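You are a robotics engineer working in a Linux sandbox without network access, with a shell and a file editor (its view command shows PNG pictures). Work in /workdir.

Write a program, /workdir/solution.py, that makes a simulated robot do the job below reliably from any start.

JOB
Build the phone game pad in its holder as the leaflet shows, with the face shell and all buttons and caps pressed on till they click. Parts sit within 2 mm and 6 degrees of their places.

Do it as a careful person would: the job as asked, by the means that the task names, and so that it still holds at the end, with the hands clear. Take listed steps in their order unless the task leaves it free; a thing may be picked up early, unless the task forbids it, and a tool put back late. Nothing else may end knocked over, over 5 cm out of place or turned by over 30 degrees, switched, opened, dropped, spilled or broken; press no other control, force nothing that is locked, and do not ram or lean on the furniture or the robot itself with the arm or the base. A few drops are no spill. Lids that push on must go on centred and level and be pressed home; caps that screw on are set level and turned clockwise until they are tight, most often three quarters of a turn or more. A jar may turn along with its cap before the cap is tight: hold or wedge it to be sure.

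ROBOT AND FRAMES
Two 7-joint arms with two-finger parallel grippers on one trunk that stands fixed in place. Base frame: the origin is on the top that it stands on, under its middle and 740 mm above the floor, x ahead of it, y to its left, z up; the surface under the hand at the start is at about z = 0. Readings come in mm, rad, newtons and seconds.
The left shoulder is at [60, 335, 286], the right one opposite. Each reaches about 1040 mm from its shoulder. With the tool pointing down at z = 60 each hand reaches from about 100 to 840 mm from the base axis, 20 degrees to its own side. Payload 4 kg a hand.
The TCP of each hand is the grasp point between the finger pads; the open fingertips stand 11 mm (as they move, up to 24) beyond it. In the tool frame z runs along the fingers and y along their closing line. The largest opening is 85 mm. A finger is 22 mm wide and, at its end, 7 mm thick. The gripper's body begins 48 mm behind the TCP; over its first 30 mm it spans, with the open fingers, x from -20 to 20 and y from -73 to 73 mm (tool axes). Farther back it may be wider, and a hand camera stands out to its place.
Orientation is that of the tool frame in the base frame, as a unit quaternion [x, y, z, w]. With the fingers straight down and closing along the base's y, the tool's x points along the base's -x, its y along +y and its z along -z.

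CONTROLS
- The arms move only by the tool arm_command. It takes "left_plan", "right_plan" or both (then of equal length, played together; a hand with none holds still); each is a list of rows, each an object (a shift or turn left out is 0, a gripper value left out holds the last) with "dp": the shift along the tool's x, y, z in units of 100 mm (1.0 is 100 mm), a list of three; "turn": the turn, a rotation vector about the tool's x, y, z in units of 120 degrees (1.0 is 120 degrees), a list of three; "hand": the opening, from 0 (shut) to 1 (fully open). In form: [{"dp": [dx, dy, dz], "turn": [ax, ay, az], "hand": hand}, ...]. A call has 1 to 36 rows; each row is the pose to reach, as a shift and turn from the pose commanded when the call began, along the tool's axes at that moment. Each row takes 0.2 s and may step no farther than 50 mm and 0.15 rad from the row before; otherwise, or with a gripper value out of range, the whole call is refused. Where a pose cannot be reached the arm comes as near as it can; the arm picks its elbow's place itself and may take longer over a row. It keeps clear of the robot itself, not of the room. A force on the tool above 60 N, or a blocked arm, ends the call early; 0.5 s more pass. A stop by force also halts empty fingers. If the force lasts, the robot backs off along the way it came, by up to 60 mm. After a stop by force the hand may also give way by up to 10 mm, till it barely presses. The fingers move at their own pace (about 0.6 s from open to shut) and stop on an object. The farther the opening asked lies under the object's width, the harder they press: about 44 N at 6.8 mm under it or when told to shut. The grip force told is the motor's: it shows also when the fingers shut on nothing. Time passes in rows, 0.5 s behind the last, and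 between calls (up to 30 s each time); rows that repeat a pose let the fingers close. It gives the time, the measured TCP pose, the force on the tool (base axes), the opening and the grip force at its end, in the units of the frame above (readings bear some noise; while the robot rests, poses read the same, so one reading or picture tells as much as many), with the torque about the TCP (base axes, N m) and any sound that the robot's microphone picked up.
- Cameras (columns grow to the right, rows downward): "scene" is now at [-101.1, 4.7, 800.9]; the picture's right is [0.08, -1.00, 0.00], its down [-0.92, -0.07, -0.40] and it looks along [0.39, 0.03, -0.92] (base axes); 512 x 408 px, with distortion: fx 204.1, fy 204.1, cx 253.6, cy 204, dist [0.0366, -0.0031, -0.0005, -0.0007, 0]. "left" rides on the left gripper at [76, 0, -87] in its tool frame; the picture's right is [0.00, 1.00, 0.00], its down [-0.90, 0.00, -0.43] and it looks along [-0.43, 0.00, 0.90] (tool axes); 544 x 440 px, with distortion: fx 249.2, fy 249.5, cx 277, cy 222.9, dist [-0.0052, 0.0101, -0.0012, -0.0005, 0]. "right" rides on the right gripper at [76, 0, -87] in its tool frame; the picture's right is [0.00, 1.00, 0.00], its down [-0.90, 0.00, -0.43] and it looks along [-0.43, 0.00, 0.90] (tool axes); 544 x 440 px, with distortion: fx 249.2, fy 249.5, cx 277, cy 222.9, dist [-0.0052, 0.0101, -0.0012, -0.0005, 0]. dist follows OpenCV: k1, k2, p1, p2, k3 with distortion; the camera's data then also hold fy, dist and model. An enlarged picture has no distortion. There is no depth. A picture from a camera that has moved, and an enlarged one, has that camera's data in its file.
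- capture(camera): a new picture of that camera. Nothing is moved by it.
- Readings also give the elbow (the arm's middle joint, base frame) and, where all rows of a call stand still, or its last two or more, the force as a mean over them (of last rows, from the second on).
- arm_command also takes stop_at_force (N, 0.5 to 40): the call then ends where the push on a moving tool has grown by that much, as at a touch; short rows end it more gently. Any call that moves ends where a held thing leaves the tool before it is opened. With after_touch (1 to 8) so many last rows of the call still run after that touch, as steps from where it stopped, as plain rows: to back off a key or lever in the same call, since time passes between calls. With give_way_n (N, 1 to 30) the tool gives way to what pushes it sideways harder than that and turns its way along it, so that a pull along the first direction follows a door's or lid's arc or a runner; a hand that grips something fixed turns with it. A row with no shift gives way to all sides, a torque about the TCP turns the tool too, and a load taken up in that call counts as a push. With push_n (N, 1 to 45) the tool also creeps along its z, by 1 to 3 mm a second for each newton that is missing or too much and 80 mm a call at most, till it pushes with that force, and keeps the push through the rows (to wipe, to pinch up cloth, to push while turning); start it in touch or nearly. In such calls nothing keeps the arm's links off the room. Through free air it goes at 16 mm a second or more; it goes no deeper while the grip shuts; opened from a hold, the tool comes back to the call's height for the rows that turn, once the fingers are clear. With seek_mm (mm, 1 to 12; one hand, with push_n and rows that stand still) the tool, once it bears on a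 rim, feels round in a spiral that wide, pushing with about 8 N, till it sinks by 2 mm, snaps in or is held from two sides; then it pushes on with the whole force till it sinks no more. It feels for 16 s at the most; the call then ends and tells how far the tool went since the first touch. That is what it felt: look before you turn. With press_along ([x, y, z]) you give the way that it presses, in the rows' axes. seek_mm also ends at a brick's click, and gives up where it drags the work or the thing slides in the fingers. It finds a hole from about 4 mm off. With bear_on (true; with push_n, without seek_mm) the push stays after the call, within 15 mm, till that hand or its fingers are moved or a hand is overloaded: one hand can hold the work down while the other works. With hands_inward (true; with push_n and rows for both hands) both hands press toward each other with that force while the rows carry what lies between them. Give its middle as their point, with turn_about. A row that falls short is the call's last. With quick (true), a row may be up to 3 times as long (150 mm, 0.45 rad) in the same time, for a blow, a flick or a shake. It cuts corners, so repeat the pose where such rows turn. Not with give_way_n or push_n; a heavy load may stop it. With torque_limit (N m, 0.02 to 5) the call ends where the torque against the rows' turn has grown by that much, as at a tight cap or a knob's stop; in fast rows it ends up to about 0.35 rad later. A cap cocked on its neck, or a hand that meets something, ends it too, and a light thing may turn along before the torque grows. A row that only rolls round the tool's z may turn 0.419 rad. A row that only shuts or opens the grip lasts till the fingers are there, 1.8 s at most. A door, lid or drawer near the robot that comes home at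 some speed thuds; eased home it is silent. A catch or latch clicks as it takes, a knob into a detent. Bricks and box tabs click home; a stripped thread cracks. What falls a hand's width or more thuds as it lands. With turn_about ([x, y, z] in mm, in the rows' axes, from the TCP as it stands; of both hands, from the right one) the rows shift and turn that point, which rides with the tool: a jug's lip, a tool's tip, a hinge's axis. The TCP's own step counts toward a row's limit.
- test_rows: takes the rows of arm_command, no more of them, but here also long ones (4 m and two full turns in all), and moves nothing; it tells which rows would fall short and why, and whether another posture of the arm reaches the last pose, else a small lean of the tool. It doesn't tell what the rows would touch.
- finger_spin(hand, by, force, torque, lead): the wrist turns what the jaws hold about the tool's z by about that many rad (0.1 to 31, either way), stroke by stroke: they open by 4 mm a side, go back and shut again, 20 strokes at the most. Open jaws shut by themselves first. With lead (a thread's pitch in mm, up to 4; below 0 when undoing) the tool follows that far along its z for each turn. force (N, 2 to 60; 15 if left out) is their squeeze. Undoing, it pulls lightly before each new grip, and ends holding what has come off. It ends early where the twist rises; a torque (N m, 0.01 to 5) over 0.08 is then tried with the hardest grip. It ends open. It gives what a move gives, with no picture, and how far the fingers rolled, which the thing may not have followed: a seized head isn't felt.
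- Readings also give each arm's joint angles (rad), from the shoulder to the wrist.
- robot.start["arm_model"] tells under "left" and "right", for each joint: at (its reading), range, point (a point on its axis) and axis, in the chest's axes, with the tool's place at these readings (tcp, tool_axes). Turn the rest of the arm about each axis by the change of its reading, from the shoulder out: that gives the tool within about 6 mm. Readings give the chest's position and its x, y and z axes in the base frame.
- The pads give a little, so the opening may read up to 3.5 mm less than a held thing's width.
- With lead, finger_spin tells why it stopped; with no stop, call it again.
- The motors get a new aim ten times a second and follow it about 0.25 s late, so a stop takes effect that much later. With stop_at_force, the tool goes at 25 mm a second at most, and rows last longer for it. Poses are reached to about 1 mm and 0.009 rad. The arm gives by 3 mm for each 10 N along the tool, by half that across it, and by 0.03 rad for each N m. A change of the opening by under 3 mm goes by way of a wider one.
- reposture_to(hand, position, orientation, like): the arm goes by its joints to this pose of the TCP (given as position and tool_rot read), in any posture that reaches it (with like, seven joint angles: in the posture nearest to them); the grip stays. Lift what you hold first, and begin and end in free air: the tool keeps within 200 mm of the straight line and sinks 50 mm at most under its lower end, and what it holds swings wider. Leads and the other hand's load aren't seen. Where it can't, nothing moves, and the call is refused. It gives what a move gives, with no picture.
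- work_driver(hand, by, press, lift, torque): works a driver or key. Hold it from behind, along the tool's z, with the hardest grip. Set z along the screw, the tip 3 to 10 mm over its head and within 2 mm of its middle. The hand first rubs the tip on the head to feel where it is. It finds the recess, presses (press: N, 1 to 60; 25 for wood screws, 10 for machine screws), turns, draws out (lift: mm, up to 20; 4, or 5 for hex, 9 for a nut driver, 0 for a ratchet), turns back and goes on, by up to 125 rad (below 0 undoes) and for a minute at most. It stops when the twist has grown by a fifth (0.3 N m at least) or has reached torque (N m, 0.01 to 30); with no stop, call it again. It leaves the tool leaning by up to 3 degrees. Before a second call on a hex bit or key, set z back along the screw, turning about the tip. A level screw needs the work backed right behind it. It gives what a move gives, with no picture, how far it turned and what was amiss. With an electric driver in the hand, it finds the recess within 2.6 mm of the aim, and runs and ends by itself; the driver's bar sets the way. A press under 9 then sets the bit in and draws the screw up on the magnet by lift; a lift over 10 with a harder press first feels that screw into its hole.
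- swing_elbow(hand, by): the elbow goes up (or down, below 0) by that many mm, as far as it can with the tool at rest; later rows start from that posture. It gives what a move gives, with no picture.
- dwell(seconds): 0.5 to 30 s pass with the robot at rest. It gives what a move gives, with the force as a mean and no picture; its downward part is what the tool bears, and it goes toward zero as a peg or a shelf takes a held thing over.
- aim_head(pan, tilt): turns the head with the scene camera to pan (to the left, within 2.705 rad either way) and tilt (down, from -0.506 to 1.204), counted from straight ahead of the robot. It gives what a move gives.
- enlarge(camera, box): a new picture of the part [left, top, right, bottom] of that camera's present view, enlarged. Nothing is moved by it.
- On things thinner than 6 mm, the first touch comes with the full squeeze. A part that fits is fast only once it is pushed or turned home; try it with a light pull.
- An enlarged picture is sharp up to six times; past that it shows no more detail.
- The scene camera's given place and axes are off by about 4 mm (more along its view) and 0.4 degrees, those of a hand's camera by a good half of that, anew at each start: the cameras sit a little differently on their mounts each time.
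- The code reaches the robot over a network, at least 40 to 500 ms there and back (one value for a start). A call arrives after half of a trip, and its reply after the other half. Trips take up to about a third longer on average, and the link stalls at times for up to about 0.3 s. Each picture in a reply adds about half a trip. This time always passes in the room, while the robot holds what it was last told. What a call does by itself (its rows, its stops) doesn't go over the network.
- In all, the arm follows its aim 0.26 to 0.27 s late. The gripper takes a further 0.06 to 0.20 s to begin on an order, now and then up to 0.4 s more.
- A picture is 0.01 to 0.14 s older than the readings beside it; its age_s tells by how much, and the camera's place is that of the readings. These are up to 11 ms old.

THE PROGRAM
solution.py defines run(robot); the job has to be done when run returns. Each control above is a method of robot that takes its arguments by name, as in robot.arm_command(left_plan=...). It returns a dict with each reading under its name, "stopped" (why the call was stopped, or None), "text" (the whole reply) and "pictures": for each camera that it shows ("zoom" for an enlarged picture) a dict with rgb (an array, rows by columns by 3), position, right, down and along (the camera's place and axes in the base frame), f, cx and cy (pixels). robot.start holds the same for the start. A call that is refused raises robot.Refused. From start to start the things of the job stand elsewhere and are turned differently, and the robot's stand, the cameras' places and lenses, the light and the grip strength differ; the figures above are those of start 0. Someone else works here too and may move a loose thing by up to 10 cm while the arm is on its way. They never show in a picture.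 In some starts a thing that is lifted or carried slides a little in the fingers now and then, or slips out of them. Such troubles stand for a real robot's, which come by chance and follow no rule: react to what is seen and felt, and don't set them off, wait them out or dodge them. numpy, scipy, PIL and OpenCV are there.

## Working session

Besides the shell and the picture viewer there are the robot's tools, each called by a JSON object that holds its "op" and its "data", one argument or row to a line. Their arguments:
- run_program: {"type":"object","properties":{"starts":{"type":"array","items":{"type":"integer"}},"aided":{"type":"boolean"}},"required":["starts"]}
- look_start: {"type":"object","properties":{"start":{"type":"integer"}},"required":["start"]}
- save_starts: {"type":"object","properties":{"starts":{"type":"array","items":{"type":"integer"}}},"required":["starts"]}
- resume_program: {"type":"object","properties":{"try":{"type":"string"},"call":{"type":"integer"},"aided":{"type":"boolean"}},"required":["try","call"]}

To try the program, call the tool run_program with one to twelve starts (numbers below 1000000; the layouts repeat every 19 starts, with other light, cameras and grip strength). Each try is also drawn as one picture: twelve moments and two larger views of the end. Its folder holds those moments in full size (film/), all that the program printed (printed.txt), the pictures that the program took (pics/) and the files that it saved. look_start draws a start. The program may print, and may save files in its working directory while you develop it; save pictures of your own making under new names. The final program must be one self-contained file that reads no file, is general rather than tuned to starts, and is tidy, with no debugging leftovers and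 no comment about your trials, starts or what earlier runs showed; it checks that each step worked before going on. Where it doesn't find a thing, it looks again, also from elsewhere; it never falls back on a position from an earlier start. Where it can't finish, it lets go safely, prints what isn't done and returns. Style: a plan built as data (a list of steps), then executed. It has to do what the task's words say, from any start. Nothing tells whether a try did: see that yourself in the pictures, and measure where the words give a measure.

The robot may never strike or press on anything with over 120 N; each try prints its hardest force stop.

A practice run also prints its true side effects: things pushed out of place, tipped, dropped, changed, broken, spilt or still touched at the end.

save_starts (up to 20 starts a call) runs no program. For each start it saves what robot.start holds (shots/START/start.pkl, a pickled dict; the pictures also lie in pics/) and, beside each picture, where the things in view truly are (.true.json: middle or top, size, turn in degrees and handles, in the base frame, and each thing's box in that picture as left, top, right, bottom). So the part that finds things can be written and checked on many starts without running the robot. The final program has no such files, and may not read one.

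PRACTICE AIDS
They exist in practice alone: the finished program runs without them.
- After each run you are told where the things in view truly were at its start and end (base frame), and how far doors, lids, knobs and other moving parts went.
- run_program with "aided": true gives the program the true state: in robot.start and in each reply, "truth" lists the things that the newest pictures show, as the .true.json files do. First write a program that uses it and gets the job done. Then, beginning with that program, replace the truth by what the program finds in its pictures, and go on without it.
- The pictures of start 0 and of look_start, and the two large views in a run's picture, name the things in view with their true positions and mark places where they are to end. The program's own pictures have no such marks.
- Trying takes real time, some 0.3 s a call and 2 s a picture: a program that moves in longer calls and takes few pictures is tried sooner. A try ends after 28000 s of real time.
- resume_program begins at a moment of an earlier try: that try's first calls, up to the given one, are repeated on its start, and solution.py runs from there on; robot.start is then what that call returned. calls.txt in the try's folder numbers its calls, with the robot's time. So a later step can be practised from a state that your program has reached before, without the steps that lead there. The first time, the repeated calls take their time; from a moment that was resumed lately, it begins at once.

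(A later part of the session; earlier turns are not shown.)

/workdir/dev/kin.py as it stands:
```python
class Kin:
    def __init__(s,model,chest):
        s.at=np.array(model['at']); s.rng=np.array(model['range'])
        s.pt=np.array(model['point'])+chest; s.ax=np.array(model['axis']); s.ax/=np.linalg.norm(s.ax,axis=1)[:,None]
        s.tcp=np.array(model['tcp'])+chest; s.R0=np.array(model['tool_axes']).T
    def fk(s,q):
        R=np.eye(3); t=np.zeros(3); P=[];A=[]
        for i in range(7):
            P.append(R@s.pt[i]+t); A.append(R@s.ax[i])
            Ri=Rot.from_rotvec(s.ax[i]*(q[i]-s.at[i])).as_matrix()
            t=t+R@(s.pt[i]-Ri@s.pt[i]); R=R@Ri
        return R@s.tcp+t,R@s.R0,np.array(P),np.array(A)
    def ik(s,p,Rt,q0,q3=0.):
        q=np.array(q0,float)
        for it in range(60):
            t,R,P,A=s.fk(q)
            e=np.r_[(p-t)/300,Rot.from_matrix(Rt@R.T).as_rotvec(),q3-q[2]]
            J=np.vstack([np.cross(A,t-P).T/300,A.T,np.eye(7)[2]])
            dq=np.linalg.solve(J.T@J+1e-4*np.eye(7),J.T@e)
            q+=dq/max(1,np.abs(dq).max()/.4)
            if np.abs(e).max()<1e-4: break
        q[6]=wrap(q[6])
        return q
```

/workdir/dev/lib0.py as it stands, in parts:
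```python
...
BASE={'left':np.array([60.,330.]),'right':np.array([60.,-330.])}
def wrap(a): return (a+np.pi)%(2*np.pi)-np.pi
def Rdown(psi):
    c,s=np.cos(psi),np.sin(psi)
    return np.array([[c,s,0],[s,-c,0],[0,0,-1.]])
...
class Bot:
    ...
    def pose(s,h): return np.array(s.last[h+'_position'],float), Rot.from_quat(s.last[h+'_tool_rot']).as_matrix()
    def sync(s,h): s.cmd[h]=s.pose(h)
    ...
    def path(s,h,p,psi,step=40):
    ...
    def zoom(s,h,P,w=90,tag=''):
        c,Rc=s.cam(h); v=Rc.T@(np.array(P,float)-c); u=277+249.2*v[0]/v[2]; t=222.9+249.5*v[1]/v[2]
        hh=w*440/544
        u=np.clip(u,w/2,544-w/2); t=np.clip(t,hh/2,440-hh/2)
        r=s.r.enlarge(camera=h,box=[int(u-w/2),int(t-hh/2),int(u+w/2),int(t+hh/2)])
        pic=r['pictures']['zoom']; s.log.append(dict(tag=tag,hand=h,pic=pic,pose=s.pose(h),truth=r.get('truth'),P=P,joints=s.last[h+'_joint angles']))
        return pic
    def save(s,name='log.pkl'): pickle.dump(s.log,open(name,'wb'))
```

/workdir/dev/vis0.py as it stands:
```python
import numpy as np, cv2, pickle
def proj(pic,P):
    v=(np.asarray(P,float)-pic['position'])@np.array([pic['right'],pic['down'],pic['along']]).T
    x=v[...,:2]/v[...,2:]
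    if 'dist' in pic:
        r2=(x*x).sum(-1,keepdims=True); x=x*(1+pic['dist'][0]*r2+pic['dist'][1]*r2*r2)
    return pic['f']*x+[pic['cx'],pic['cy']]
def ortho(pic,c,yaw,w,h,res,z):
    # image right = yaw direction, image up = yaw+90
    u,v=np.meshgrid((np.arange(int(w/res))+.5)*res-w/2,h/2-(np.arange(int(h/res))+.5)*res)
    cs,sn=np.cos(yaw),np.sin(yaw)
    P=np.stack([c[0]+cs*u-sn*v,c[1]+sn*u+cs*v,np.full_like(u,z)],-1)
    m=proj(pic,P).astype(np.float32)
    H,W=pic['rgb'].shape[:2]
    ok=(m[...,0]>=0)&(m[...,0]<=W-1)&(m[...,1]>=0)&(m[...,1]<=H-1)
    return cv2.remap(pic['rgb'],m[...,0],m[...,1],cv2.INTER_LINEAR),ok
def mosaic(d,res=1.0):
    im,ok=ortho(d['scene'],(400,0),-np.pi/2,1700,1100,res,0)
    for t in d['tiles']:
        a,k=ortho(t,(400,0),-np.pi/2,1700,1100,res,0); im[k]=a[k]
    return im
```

View /workdir/tmp/a.png

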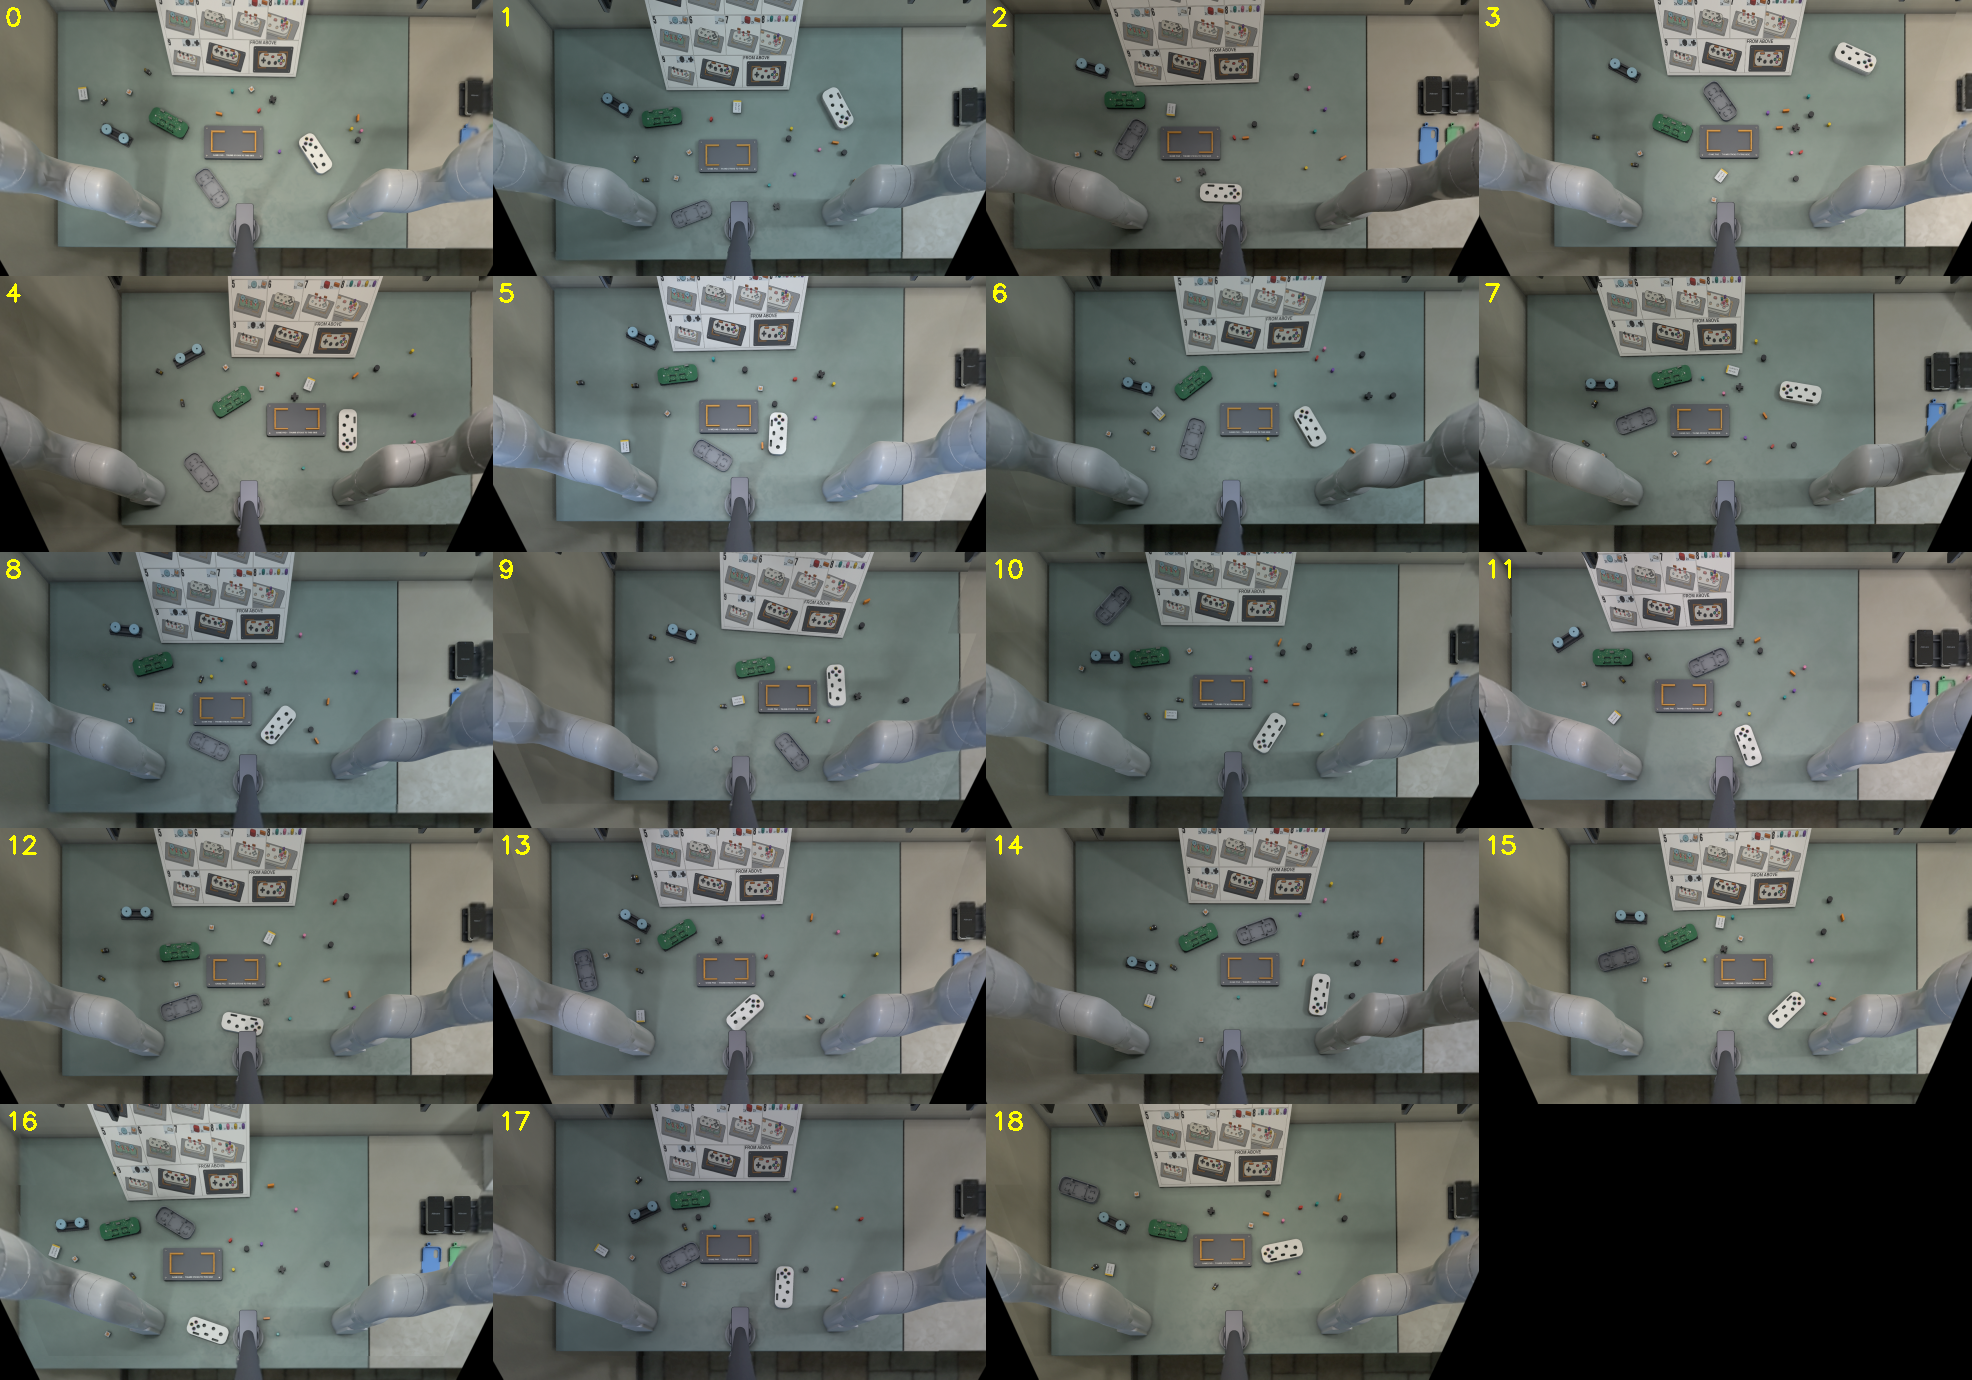

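```bash
cd /workdir; python3 - <<'EOF'
import sys; sys.path.insert(0,'dev')
from vis0 import *
ims=[]
T=cv2.imread('tmp/mos0.png')[150+150:150+250,880:1010]
for i in range(19):
    m=cv2.imread(f'tmp/mos{i}.png')
    r=cv2.matchTemplate(m[100:520],T,cv2.TM_CCOEFF_NORMED); _,v,_,(x,y)=cv2.minMaxLoc(r)
    c=m[100+y-5:100+y+105,x-15:x+145]
    ims.append(cv2.resize(c,None,fx=1.5,fy=1.5))
ims.append(ims[0]*0)
cv2.imwrite('tmp/a.png',np.vstack([np.hstack(ims[k:k+5]) for k in range(0,20,5)]))
EOF
```

```text
(no output)
```

View /workdir/tmp/a.png

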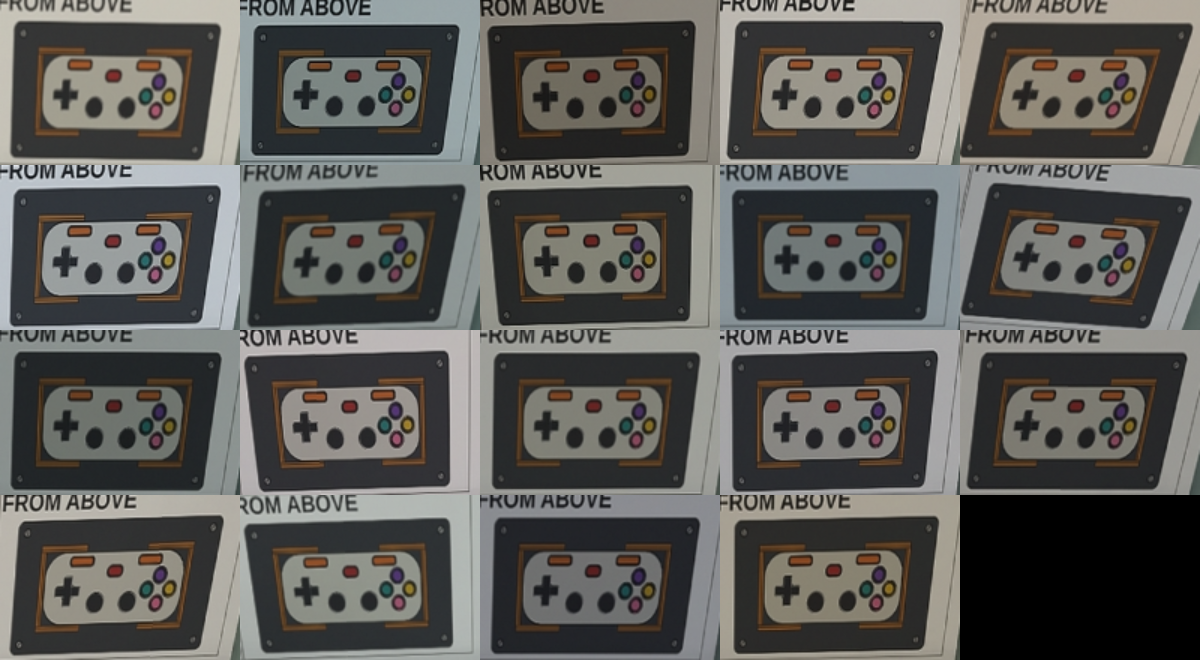

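```bash
cd /workdir
cat >> dev/kin.py <<'EOF'
class Bot2(Bot):
    def __init__(s,robot):
        Bot.__init__(s,robot)
        s.K={h:Kin(robot.start['arm_model'][h],np.array(robot.start['chest position'])) for h in BASE}
    def rep(s,h,p,psi,R=None):
        p=np.array(p,float); R=Rdown(psi) if R is None else R
        d=p[:2]-BASE[h]; a=np.arctan2(d[1],d[0]); sg=-1 if h=='left' else 1
        q=s.K[h].ik(p,R,[sg*a,.5,0,1.9,0,.7,sg*wrap(psi-a)])
        try: r=s.r.reposture_to(hand=h,position=list(p),orientation=list(Rot.from_matrix(R).as_quat()),like=list(q))
        except s.r.Refused as e: print('refused',p,psi,np.round(q,2),e); return False
        s.last=r; s.cmd[h]=(p,R)
        if r['stopped']: print('rep stopped',r['stopped']); s.sync(h); return False
        return True
    def move(s,h,d,n=1,hand=None,**kw):
        p,R=s.cmd[h]; return s.run(h,[(p+np.array(d,float)*k/n,R) for k in range(1,n+1)],hand,**kw)
    def shot(s,h,box,tag):
        r=s.r.enlarge(camera=h,box=box) if box else s.r.capture(camera=h)
        pic=r['pictures']['zoom' if box else h]; s.log.append(dict(tag=tag,hand=h,pic=pic,pose=s.pose(h),truth=r.get('truth'),w=s.last[h+'_grip_width']))
EOF
cat > dev/e4.py <<'EOF'
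def run(robot):
    b=Bot2(robot)
    b.rep('right',[330,-400,300],0)
    def views(h,P,name,w,z,yaws,top=True):
        P=np.array(P,float)
        for k,psi in enumerate(np.radians(yaws)):
            x=np.array([np.cos(psi),np.sin(psi),0])
            off=76 if (k==0 and top) else 0
            if not b.rep(h,[*(P-off*x)[:2],z],psi): continue
            b.zoom(h,P,w,name)
            if w>150 and name!='holder':
                for d in (-45,0,45): b.zoom(h,P+d*np.array([np.cos(ax),np.sin(ax),0]),100,name+'_z')
    def holder(h):
        for psi,z in ((0,110),(-90,130),(180,110),(90,130),(45,70),(-45,200)):
            x=np.array([np.cos(np.radians(psi)),np.sin(np.radians(psi)),0])
            if not b.rep(h,np.array([300,43,z])-30*x,np.radians(psi)): continue
            b.zoom(h,[300,43,8],300*190/(z+80),'holder')
            for d in (-60,60): b.zoom(h,[300,43+d,8],170*190/(z+80),'holder_z')
    holder('left')
    ax=np.radians(-144); views('left',[148,112,9],'lower',240,100,[126,36,-54,-144])
    ax=np.radians(-119); views('left',[366,258,14],'board',240,100,[-29,61,-119,151])
    views('left',[325,435,14],'rubber',150,100,[152,62,-28,-118])
    views('left',[438,478,5],'motor',90,70,[139,49,-41,-131])
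    views('left',[469,392,8],'stick',90,70,[-26,64,-116])
    views('left',[462,546,4],'battery',90,90,[-82,8])
    b.rep('left',[330,330,300],0)
    holder('right')
    ax=np.radians(34); views('right',[265,-238,8],'face',240,100,[-146,-56,34,124])
    views('right',[313,-384,7],'cap',90,50,[-90,0])
    b.rep('right',[313+60,-384,35],0); b.zoom('right',[313,-384,7],90,'cap')
    views('right',[448,-93,7],'cross',90,50,[113,-112])
    b.rep('right',[448-60,-93,35],np.pi*.9); b.zoom('right',[448,-93,7],90,'cross')
    b.rep('right',[200,-100,150],0); b.shot('right',None,'mast')
    b.rep('right',[200,0,250],0); b.shot('right',None,'mast')
    b.rep('right',[100,-140,200],-1.2); b.shot('right',None,'mast')
    b.rep('right',[440,-260,40],0)
    for w in (85,65,45,25,10,0):
        b.move('right',[0,0,0],3,hand=w/85)
        b.shot('right',[130,200,430,440],'fingers')
        p=b.cmd['right'][0].copy()
        r=b.move('right',[0,0,-35],18,stop_at_force=3)
        print(w,r['right_grip_width'],r['right_position'],r['right_ft_force'],r['stopped'])
        b.move('right',p-b.cmd['right'][0],2)
    b.save()
EOF
cat dev/lib0.py dev/kin.py dev/e4.py > solution.py
```

```text
(no output)
```

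{"op": "run_program", "data": {
  "starts": [0]
}}

```text
start 0: the program ran to its end; ended at 387 s after 179 calls; force stops 0; side effects: none; picture: runs/009_start0/film.png
truly, at the start (base frame, mm): lower shell middle [148.0, 112.0, 9.0], turned -144.0 degrees; pad battery middle [462.0, 546.0, 4.0], turned -172.0 degrees; circuit board middle [366.0, 258.0, 14.0], turned -119.0 degrees; rumble motor middle [541.0, 331.0, 5.0], turned -36.0 degrees; stick module middle [484.0, -21.0, 8.0], turned -55.0 degrees; contact rubber middle [340.0, 463.0, 14.0], turned -118.0 degrees; rumble motor middle [438.0, 478.0, 5.0], turned -131.0 degrees; stick module middle [469.0, 392.0, 8.0], turned -26.0 degrees; contact rubber middle [310.0, 406.0, 14.0], turned -118.0 degrees; face shell middle [265.0, -238.0, 8.0], turned 34.0 degrees; shoulder bar middle [399.0, 89.0, 6.0], turned 78.0 degrees; shoulder bar middle [390.0, -385.0, 6.0], turned -3.0 degrees; direction cross middle [448.0, -93.0, 7.0], turned -157.0 degrees; home button middle [412.0, -47.0, 6.0], turned 139.0 degrees; play button middle [273.0, -118.0, 6.0], turned 44.0 degrees; play button middle [353.0, -363.0, 6.0], turned -5.0 degrees
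truly, at the end (base frame, mm): lower shell middle [148.0, 112.0, 9.0], turned -144.0 degrees; pad battery middle [462.0, 546.0, 4.0], turned -172.0 degrees; circuit board middle [366.0, 258.0, 14.0], turned -119.0 degrees; rumble motor middle [541.0, 331.0, 5.0], turned -36.0 degrees; stick module middle [484.0, -21.0, 8.0], turned -55.0 degrees; contact rubber middle [340.0, 463.0, 14.0], turned -118.0 degrees; rumble motor middle [438.0, 478.0, 5.0], turned -131.0 degrees; stick module middle [469.0, 392.0, 8.0], turned -26.0 degrees; contact rubber middle [310.0, 406.0, 14.0], turned -118.0 degrees; face shell middle [265.0, -238.0, 8.0], turned 34.0 degrees; shoulder bar middle [399.0, 89.0, 6.0], turned 78.0 degrees; shoulder bar middle [390.0, -385.0, 6.0], turned -3.0 degrees; direction cross middle [448.0, -93.0, 7.0], turned -157.0 degrees; home button middle [412.0, -47.0, 6.0], turned 139.0 degrees; play button middle [273.0, -118.0, 6.0], turned 44.0 degrees; play button middle [346.0, -396.0, 6.0], turned -19.0 degrees
stopped stopped in row 17 (right hand): the force on the tool changed by as much as was asked; the commanded pose now lies on the row's line, as far along as the tool got
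85 85.3 [439.8, -260.5, 10.8] [0.2, 0.5, 1.7] stopped in row 17 (right hand): the force on the tool changed by as much as was asked; the commanded pose now lies on the row's line, as far along as the tool got
stopped stopped in row 14 (right hand): the force on the tool changed by as much as was asked; the commanded pose now lies on the row's line, as far along as the tool got
65 65.2 [440.2, -259.4, 17.6] [0.0, -0.5, 0.4] stopped in row 14 (right hand): the force on the tool changed by as much as was asked; the commanded pose now lies on the row's line, as far along as the tool got
stopped stopped in row 12 (right hand): the force on the tool changed by as much as was asked; the commanded pose now lies on the row's line, as far along as the tool got
45 45.3 [440.3, -260.0, 21.8] [0.7, -0.2, 0.7] stopped in row 12 (right hand): the force on the tool changed by as much as was asked; the commanded pose now lies on the row's line, as far along as the tool got
stopped stopped in row 10 (right hand): the force on the tool changed by as much as was asked; the commanded pose now lies on the row's line, as far along as the tool got
25 25.2 [438.6, -259.9, 23.8] [-0.6, -0.2, 0.5] stopped in row 10 (right hand): the force on the tool changed by as much as was asked; the commanded pose now lies on the row's line, as far along as the tool got
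stopped stopped in row 10 (right hand): the force on the tool changed by as much as was asked; the commanded pose now lies on the row's line, as far along as the tool got
10 10.6 [440.8, -260.7, 24.3] [-0.8, -0.6, -0.5] stopped in row 10 (right hand): the force on the tool changed by as much as was asked; the commanded pose now lies on the row's line, as far along as the tool got
stopped stopped in row 10 (right hand): the force on the tool changed by as much as was asked; the commanded pose now lies on the row's line, as far along as the tool got
0 0.0 [440.7, -259.4, 23.8] [0.3, 0.1, 0.4] stopped in row 10 (right hand): the force on the tool changed by as much as was asked; the commanded pose now lies on the row's line, as far along as the tool got
```

```bash
cd /workdir; cut -c1-250 runs/009_start0/printed.txt | grep -v '^stopped'; cp runs/009_start0/log.pkl data/geo0.pkl; cat > dev/show.py <<'EOF'
import pickle,sys,cv2,numpy as np
def sheet(ims,out,cols,scale=1,gamma=1):
    ims=[cv2.resize(i,None,fx=scale,fy=scale,interpolation=cv2.INTER_AREA) for i in ims]
    w=max(i.shape[1] for i in ims);h=max(i.shape[0] for i in ims)
    m=np.zeros((h*((len(ims)+cols-1)//cols),w*cols,3),np.uint8)
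    for k,i in enumerate(ims): m[(k//cols)*h:(k//cols)*h+i.shape[0],(k%cols)*w:(k%cols)*w+i.shape[1]]=i
    cv2.imwrite(out,(255*(m/255.)**gamma).astype(np.uint8)[...,::-1])
EOF
python3 - <<'EOF'
import sys; sys.path.insert(0,'dev')
from show import *
L=pickle.load(open('data/geo0.pkl','rb'))
print([(i,l['tag']) for i,l in enumerate(L) if i==0 or L[i-1]['tag'].split('_')[0]!=l['tag'].split('_')[0]])
g=lambda t:[l['pic']['rgb'] for l in L if l['tag']==t]
sheet(g('board')+g('rubber')+g('motor')+g('stick')[:2]+g('cap')+g('cross')[1:]+g('mast'),'tmp/a.png',5,.7,.8)
EOF
```

```text
85 85.3 [439.8, -260.5, 10.8] [0.2, 0.5, 1.7] stopped in row 17 (right hand): the force on the tool changed by as much as was asked; the commanded pose now lies on the row's line, as far along as the tool got
65 65.2 [440.2, -259.4, 17.6] [0.0, -0.5, 0.4] stopped in row 14 (right hand): the force on the tool changed by as much as was asked; the commanded pose now lies on the row's line, as far along as the tool got
45 45.3 [440.3, -260.0, 21.8] [0.7, -0.2, 0.7] stopped in row 12 (right hand): the force on the tool changed by as much as was asked; the commanded pose now lies on the row's line, as far along as the tool got
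25 25.2 [438.6, -259.9, 23.8] [-0.6, -0.2, 0.5] stopped in row 10 (right hand): the force on the tool changed by as much as was asked; the commanded pose now lies on the row's line, as far along as the tool got
10 10.6 [440.8, -260.7, 24.3] [-0.8, -0.6, -0.5] stopped in row 10 (right hand): the force on the tool changed by as much as was asked; the commanded pose now lies on the row's line, as far along as the tool got
0 0.0 [440.7, -259.4, 23.8] [0.3, 0.1, 0.4] stopped in row 10 (right hand): the force on the tool changed by as much as was asked; the commanded pose now lies on the row's line, as far along as the tool got
[(0, 'holder'), (18, 'lower'), (34, 'board'), (50, 'rubber'), (54, 'motor'), (58, 'stick'), (61, 'battery'), (63, 'holder'), (81, 'face'), (97, 'cap'), (100, 'cross'), (103, 'mast'), (106, 'fingers')]
```

View /workdir/tmp/a.png

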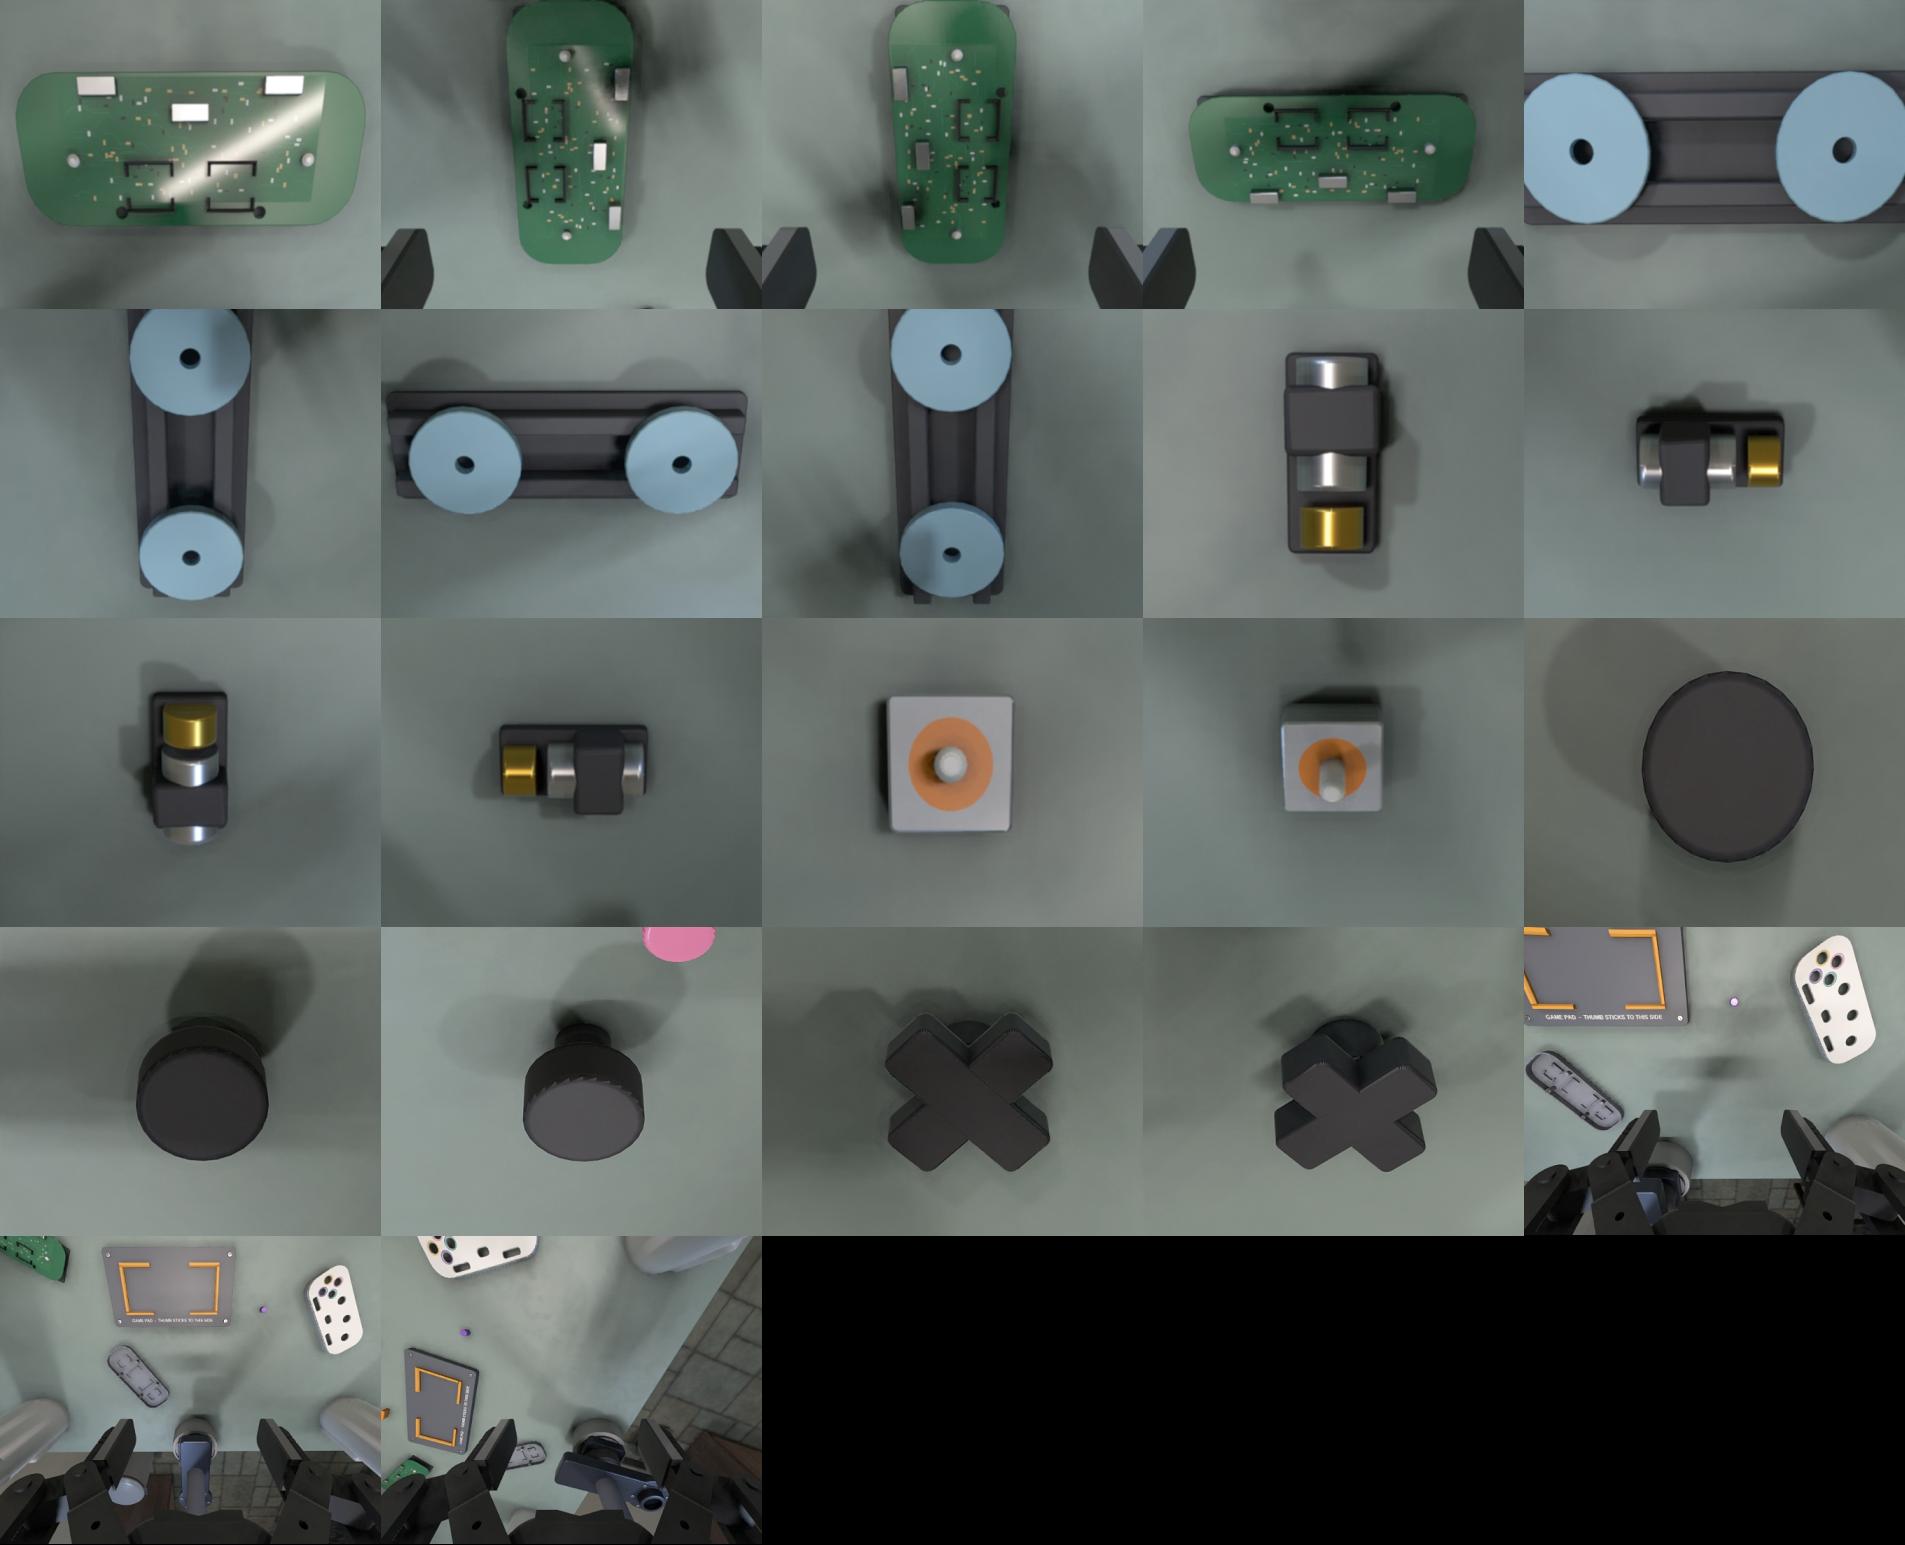

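```bash
cd /workdir
cat > dev/ba.py <<'EOF'
import sys; sys.path.insert(0,'dev')
from vis0 import *
from scipy.spatial.transform import Rotation as Rot
from scipy.optimize import least_squares
L=pickle.load(open('data/geo0.pkl','rb'))
def corr(pic,d):
    R=np.array([pic['right'],pic['down'],pic['along']]).T
    q=dict(pic); q['position']=pic['position']+R@d[:3]; R=R@Rot.from_rotvec(d[3:6]/1000).as_matrix()
    q['right'],q['down'],q['along']=R.T; 
    if len(d)>6: q['f']=pic['f']*(1+d[6]/1000)
    return q
def back(pic,uv,z):
    r=np.c_[(uv-[pic['cx'],pic['cy']])/pic['f'],np.ones(len(uv))]@np.array([pic['right'],pic['down'],pic['along']])
    return pic['position']+r*((z-pic['position'][2])/r[:,2])[:,None]
if __name__=='__main__':
  cal={}
  for h in ('left','right'):
    V=[l['pic'] for l in L if l['hand']==h and l['tag'].startswith('holder')]
    d=np.zeros(7); z=8.
    for it in range(3):
        O=[ortho(corr(p,d),(300,43),-np.pi/2,220,130,.2,z) for p in V]
        G=[cv2.GaussianBlur(o[0].min(2).astype(np.float32),(0,0),1) for o in O]
        ref=0; obs=[]
        # text patches
        for u in range(200,920,45):
            v=555 ; 
            for i in range(len(V)):
                for j in range(i):
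                    if i//3==j//3: continue
                    if not(O[i][1][v-50:v+50,u-60:u+60].all() and O[j][1][v-50:v+50,u-60:u+60].all()): continue
                    if (i+j+u//45)%3: continue
                    r=cv2.matchTemplate(G[j][v-50:v+50,u-60:u+60],G[i][v-22:v+22,u-30:u+30],cv2.TM_CCOEFF_NORMED)
                    _,m,_,(x,y)=cv2.minMaxLoc(r)
                    if m<.85 or not(0<x<60 and 0<y<56): continue
                    sx=(r[y,x-1]-r[y,x+1])/2/(r[y,x-1]+r[y,x+1]-2*r[y,x]); sy=(r[y-1,x]-r[y+1,x])/2/(r[y-1,x]+r[y+1,x]-2*r[y,x])
                    W=lambda a,b:np.array([[300+65-b*.2,43+110-a*.2,z]])
                    obs.append((i,proj(corr(V[i],d),W(u,v)),j,proj(corr(V[j],d),W(u+x-30+sx,v+y-28+sy))))
        def res(x):
            C=[corr(p,x[:7]) for p in V]
            return np.r_[np.concatenate([(back(C[i],a,x[7])-back(C[j],b,x[7]))[0,:2] for i,a,j,b in obs]),x[:7]*.01,x[6]*1]
        s=least_squares(res,np.r_[d,z],loss='soft_l1',f_scale=.1); d=s.x[:7]; z=s.x[7]
        print(h,len(obs),np.round(s.x,2),'rms',np.sqrt(np.mean(s.fun**2)).round(3),np.median(abs(s.fun)).round(3))
    cal[h]=d
  pickle.dump(cal,open('data/cal0.pkl','wb'))
EOF
python3 dev/ba.py
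```

```text
left 170 [ 5.620e+00 -3.560e+00  9.790e+00 -3.400e-01 -4.681e+01  9.587e+01
 -2.000e-02  2.650e+00] rms 0.107 0.061
left 126 [ 0.85 -3.01  8.08  0.41 -1.77  3.1  -0.    4.1 ] rms 0.861 0.077
left 162 [ 4.720e+00 -3.940e+00  1.042e+01 -3.000e-01 -3.794e+01  7.690e+01
 -1.000e-02  2.040e+00] rms 0.118 0.073
right 167 [-2.180e+00  1.100e+01 -2.001e+01  2.000e+00  4.170e+00 -5.040e+00
 -2.000e-02  3.555e+01] rms 0.092 0.065
right 164 [-2.120e+00  1.142e+01 -2.083e+01  2.070e+00  3.870e+00 -4.740e+00
 -2.000e-02  3.654e+01] rms 0.093 0.067
right 164 [-2.100e+00  1.145e+01 -2.091e+01  2.050e+00  3.690e+00 -4.400e+00
 -2.000e-02  3.662e+01] rms 0.092 0.066
```

```bash
cd /workdir; sed -i 's/x\[:7\]\*.01,x\[6\]\*1\]/x[:3]*.05,x[3:6]*.03,x[6]*1]/' dev/ba.py; python3 dev/ba.py; cat >> dev/show.py <<'EOF'
def grid(im,w,h,res,step=5,gamma=.7):
    im=(255*(im/255.)**gamma).astype(np.uint8); o=im.copy()
    for a in np.arange(-(w//2//step)*step,w/2,step):
        x=int(round((a+w/2)/res-.5)); cv2.line(o,(x,0),(x,im.shape[0]),(255,255,0) if a%10==0 else (0,255,255),1)
        if a%10==0: cv2.putText(im,'%d'%a,(x+2,12),0,.4,(255,255,255),1)
    for a in np.arange(-(h//2//step)*step,h/2,step):
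        y=int(round((h/2-a)/res-.5)); cv2.line(o,(0,y),(im.shape[1],y),(255,255,0) if a%10==0 else (0,255,255),1)
        if a%10==0: cv2.putText(im,'%d'%a,(2,y-2),0,.4,(255,255,255),1)
    return cv2.addWeighted(im,.8,o,.2,0)
EOF
python3 - <<'EOF'
import sys; sys.path.insert(0,'dev')
from ba import *; from show import *
cal=pickle.load(open('data/cal0.pkl','rb'))
l=L[63]; 
im,_=ortho(corr(l['pic'],cal['right']),(298,43),-np.pi/2,220,130,.15,8)
for k in (64,65):
    a,ok=ortho(corr(L[k]['pic'],cal['right']),(298,43),-np.pi/2,220,130,.15,8); im[ok]=a[ok]
print(corr(l['pic'],cal['right'])['position'])
sheet([grid(im,220,130,.15)],'tmp/a.png',1)
EOF
```

```text
left 170 [ 0.91 -2.14  5.85 -0.34 -2.02  2.69 -0.01  6.5 ] rms 0.103 0.073
left 162 [ 0.93 -2.63  6.98 -0.3  -1.96  2.02 -0.01  5.45] rms 0.119 0.085
left 162 [ 0.92 -2.32  6.37 -0.26 -1.92  2.06 -0.    6.15] rms 0.119 0.085
right 167 [-1.970e+00  1.002e+01 -1.794e+01  2.040e+00  2.000e+00 -1.700e-01
 -2.000e-02  3.330e+01] rms 0.108 0.067
right 164 [-1.920e+00  1.045e+01 -1.880e+01  2.090e+00  1.780e+00 -1.000e-01
 -2.000e-02  3.431e+01] rms 0.109 0.067
right 164 [-1.920e+00  1.049e+01 -1.889e+01  2.080e+00  1.770e+00 -1.300e-01
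 -2.000e-02  3.440e+01] rms 0.109 0.065
[344.86367982  46.364646   218.36080387]
```

View /workdir/tmp/a.png

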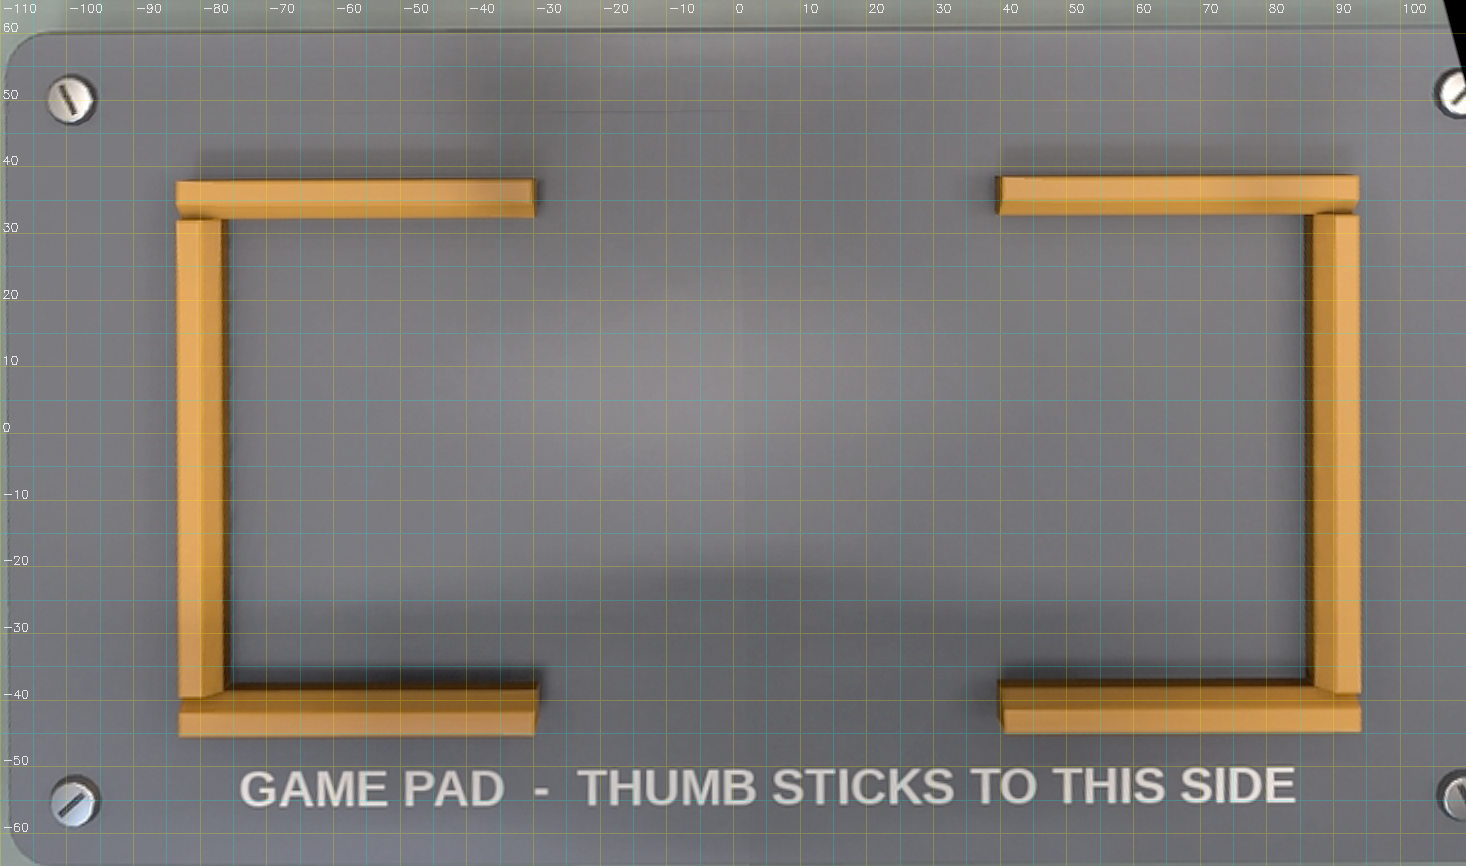

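```bash
cd /workdir; sed -i 's/x\[6\]\*1\]/x[6]*1,(x[7]-12)*10]/; s/z=8\./z=12./' dev/ba.py; python3 dev/ba.py | grep -v '^ '; cat > dev/o.py <<'EOF'
import sys; sys.path.insert(0,'dev')
from ba import *; from show import *
cal=pickle.load(open('data/cal0.pkl','rb'))
def O(ks,c,yaw,w,h,res,z,step=5):
    im=None
    for k in ks:
        p=corr(L[k]['pic'],cal[L[k]['hand']]); a,ok=ortho(p,c,np.radians(yaw),w,h,res,z)
        if im is None: im=a
        im[ok]=a[ok]
    cs,sn=np.cos(np.radians(yaw)),np.sin(np.radians(yaw)); d=p['position'][:2]-c
    print(ks,'cam in part frame',np.round([cs*d[0]+sn*d[1],-sn*d[0]+cs*d[1],p['position'][2]],1))
    return grid(im,w,h,res,step)
EOF
python3 - <<'EOF'
import sys; sys.path.insert(0,'dev')
from o import *
sheet([O([18,19,20,21],(148,112),-144,150,70,.1,2),O([34,35,36,37],(366,258),-119,150,70,.1,13)],'tmp/a.png',1)
EOF
```

```text
left 163 [ 0.89  0.19  1.   -0.34 -1.88  2.47 -0.   12.  ] rms 0.117 0.083
left 162 [ 0.89  0.16  1.01 -0.43 -1.84  2.23  0.   12.  ] rms 0.12 0.082
left 162 [ 0.89  0.17  1.01 -0.38 -1.82  2.15  0.   12.  ] rms 0.119 0.082
right 165 [-2.19  0.71  1.71  1.97  3.04  0.03 -0.03 12.  ] rms 0.133 0.09
right 164 [-2.21  0.71  1.72  1.98  3.2  -0.2  -0.03 12.  ] rms 0.127 0.086
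right 164 [-2.21  0.72  1.71  1.99  3.18 -0.12 -0.03 12.  ] rms 0.127 0.084
[18, 19, 20, 21] cam in part frame [ -1.6   1.7 187.4]
[34, 35, 36, 37] cam in part frame [ 5.000e-01 -1.000e-01  1.867e+02]
```

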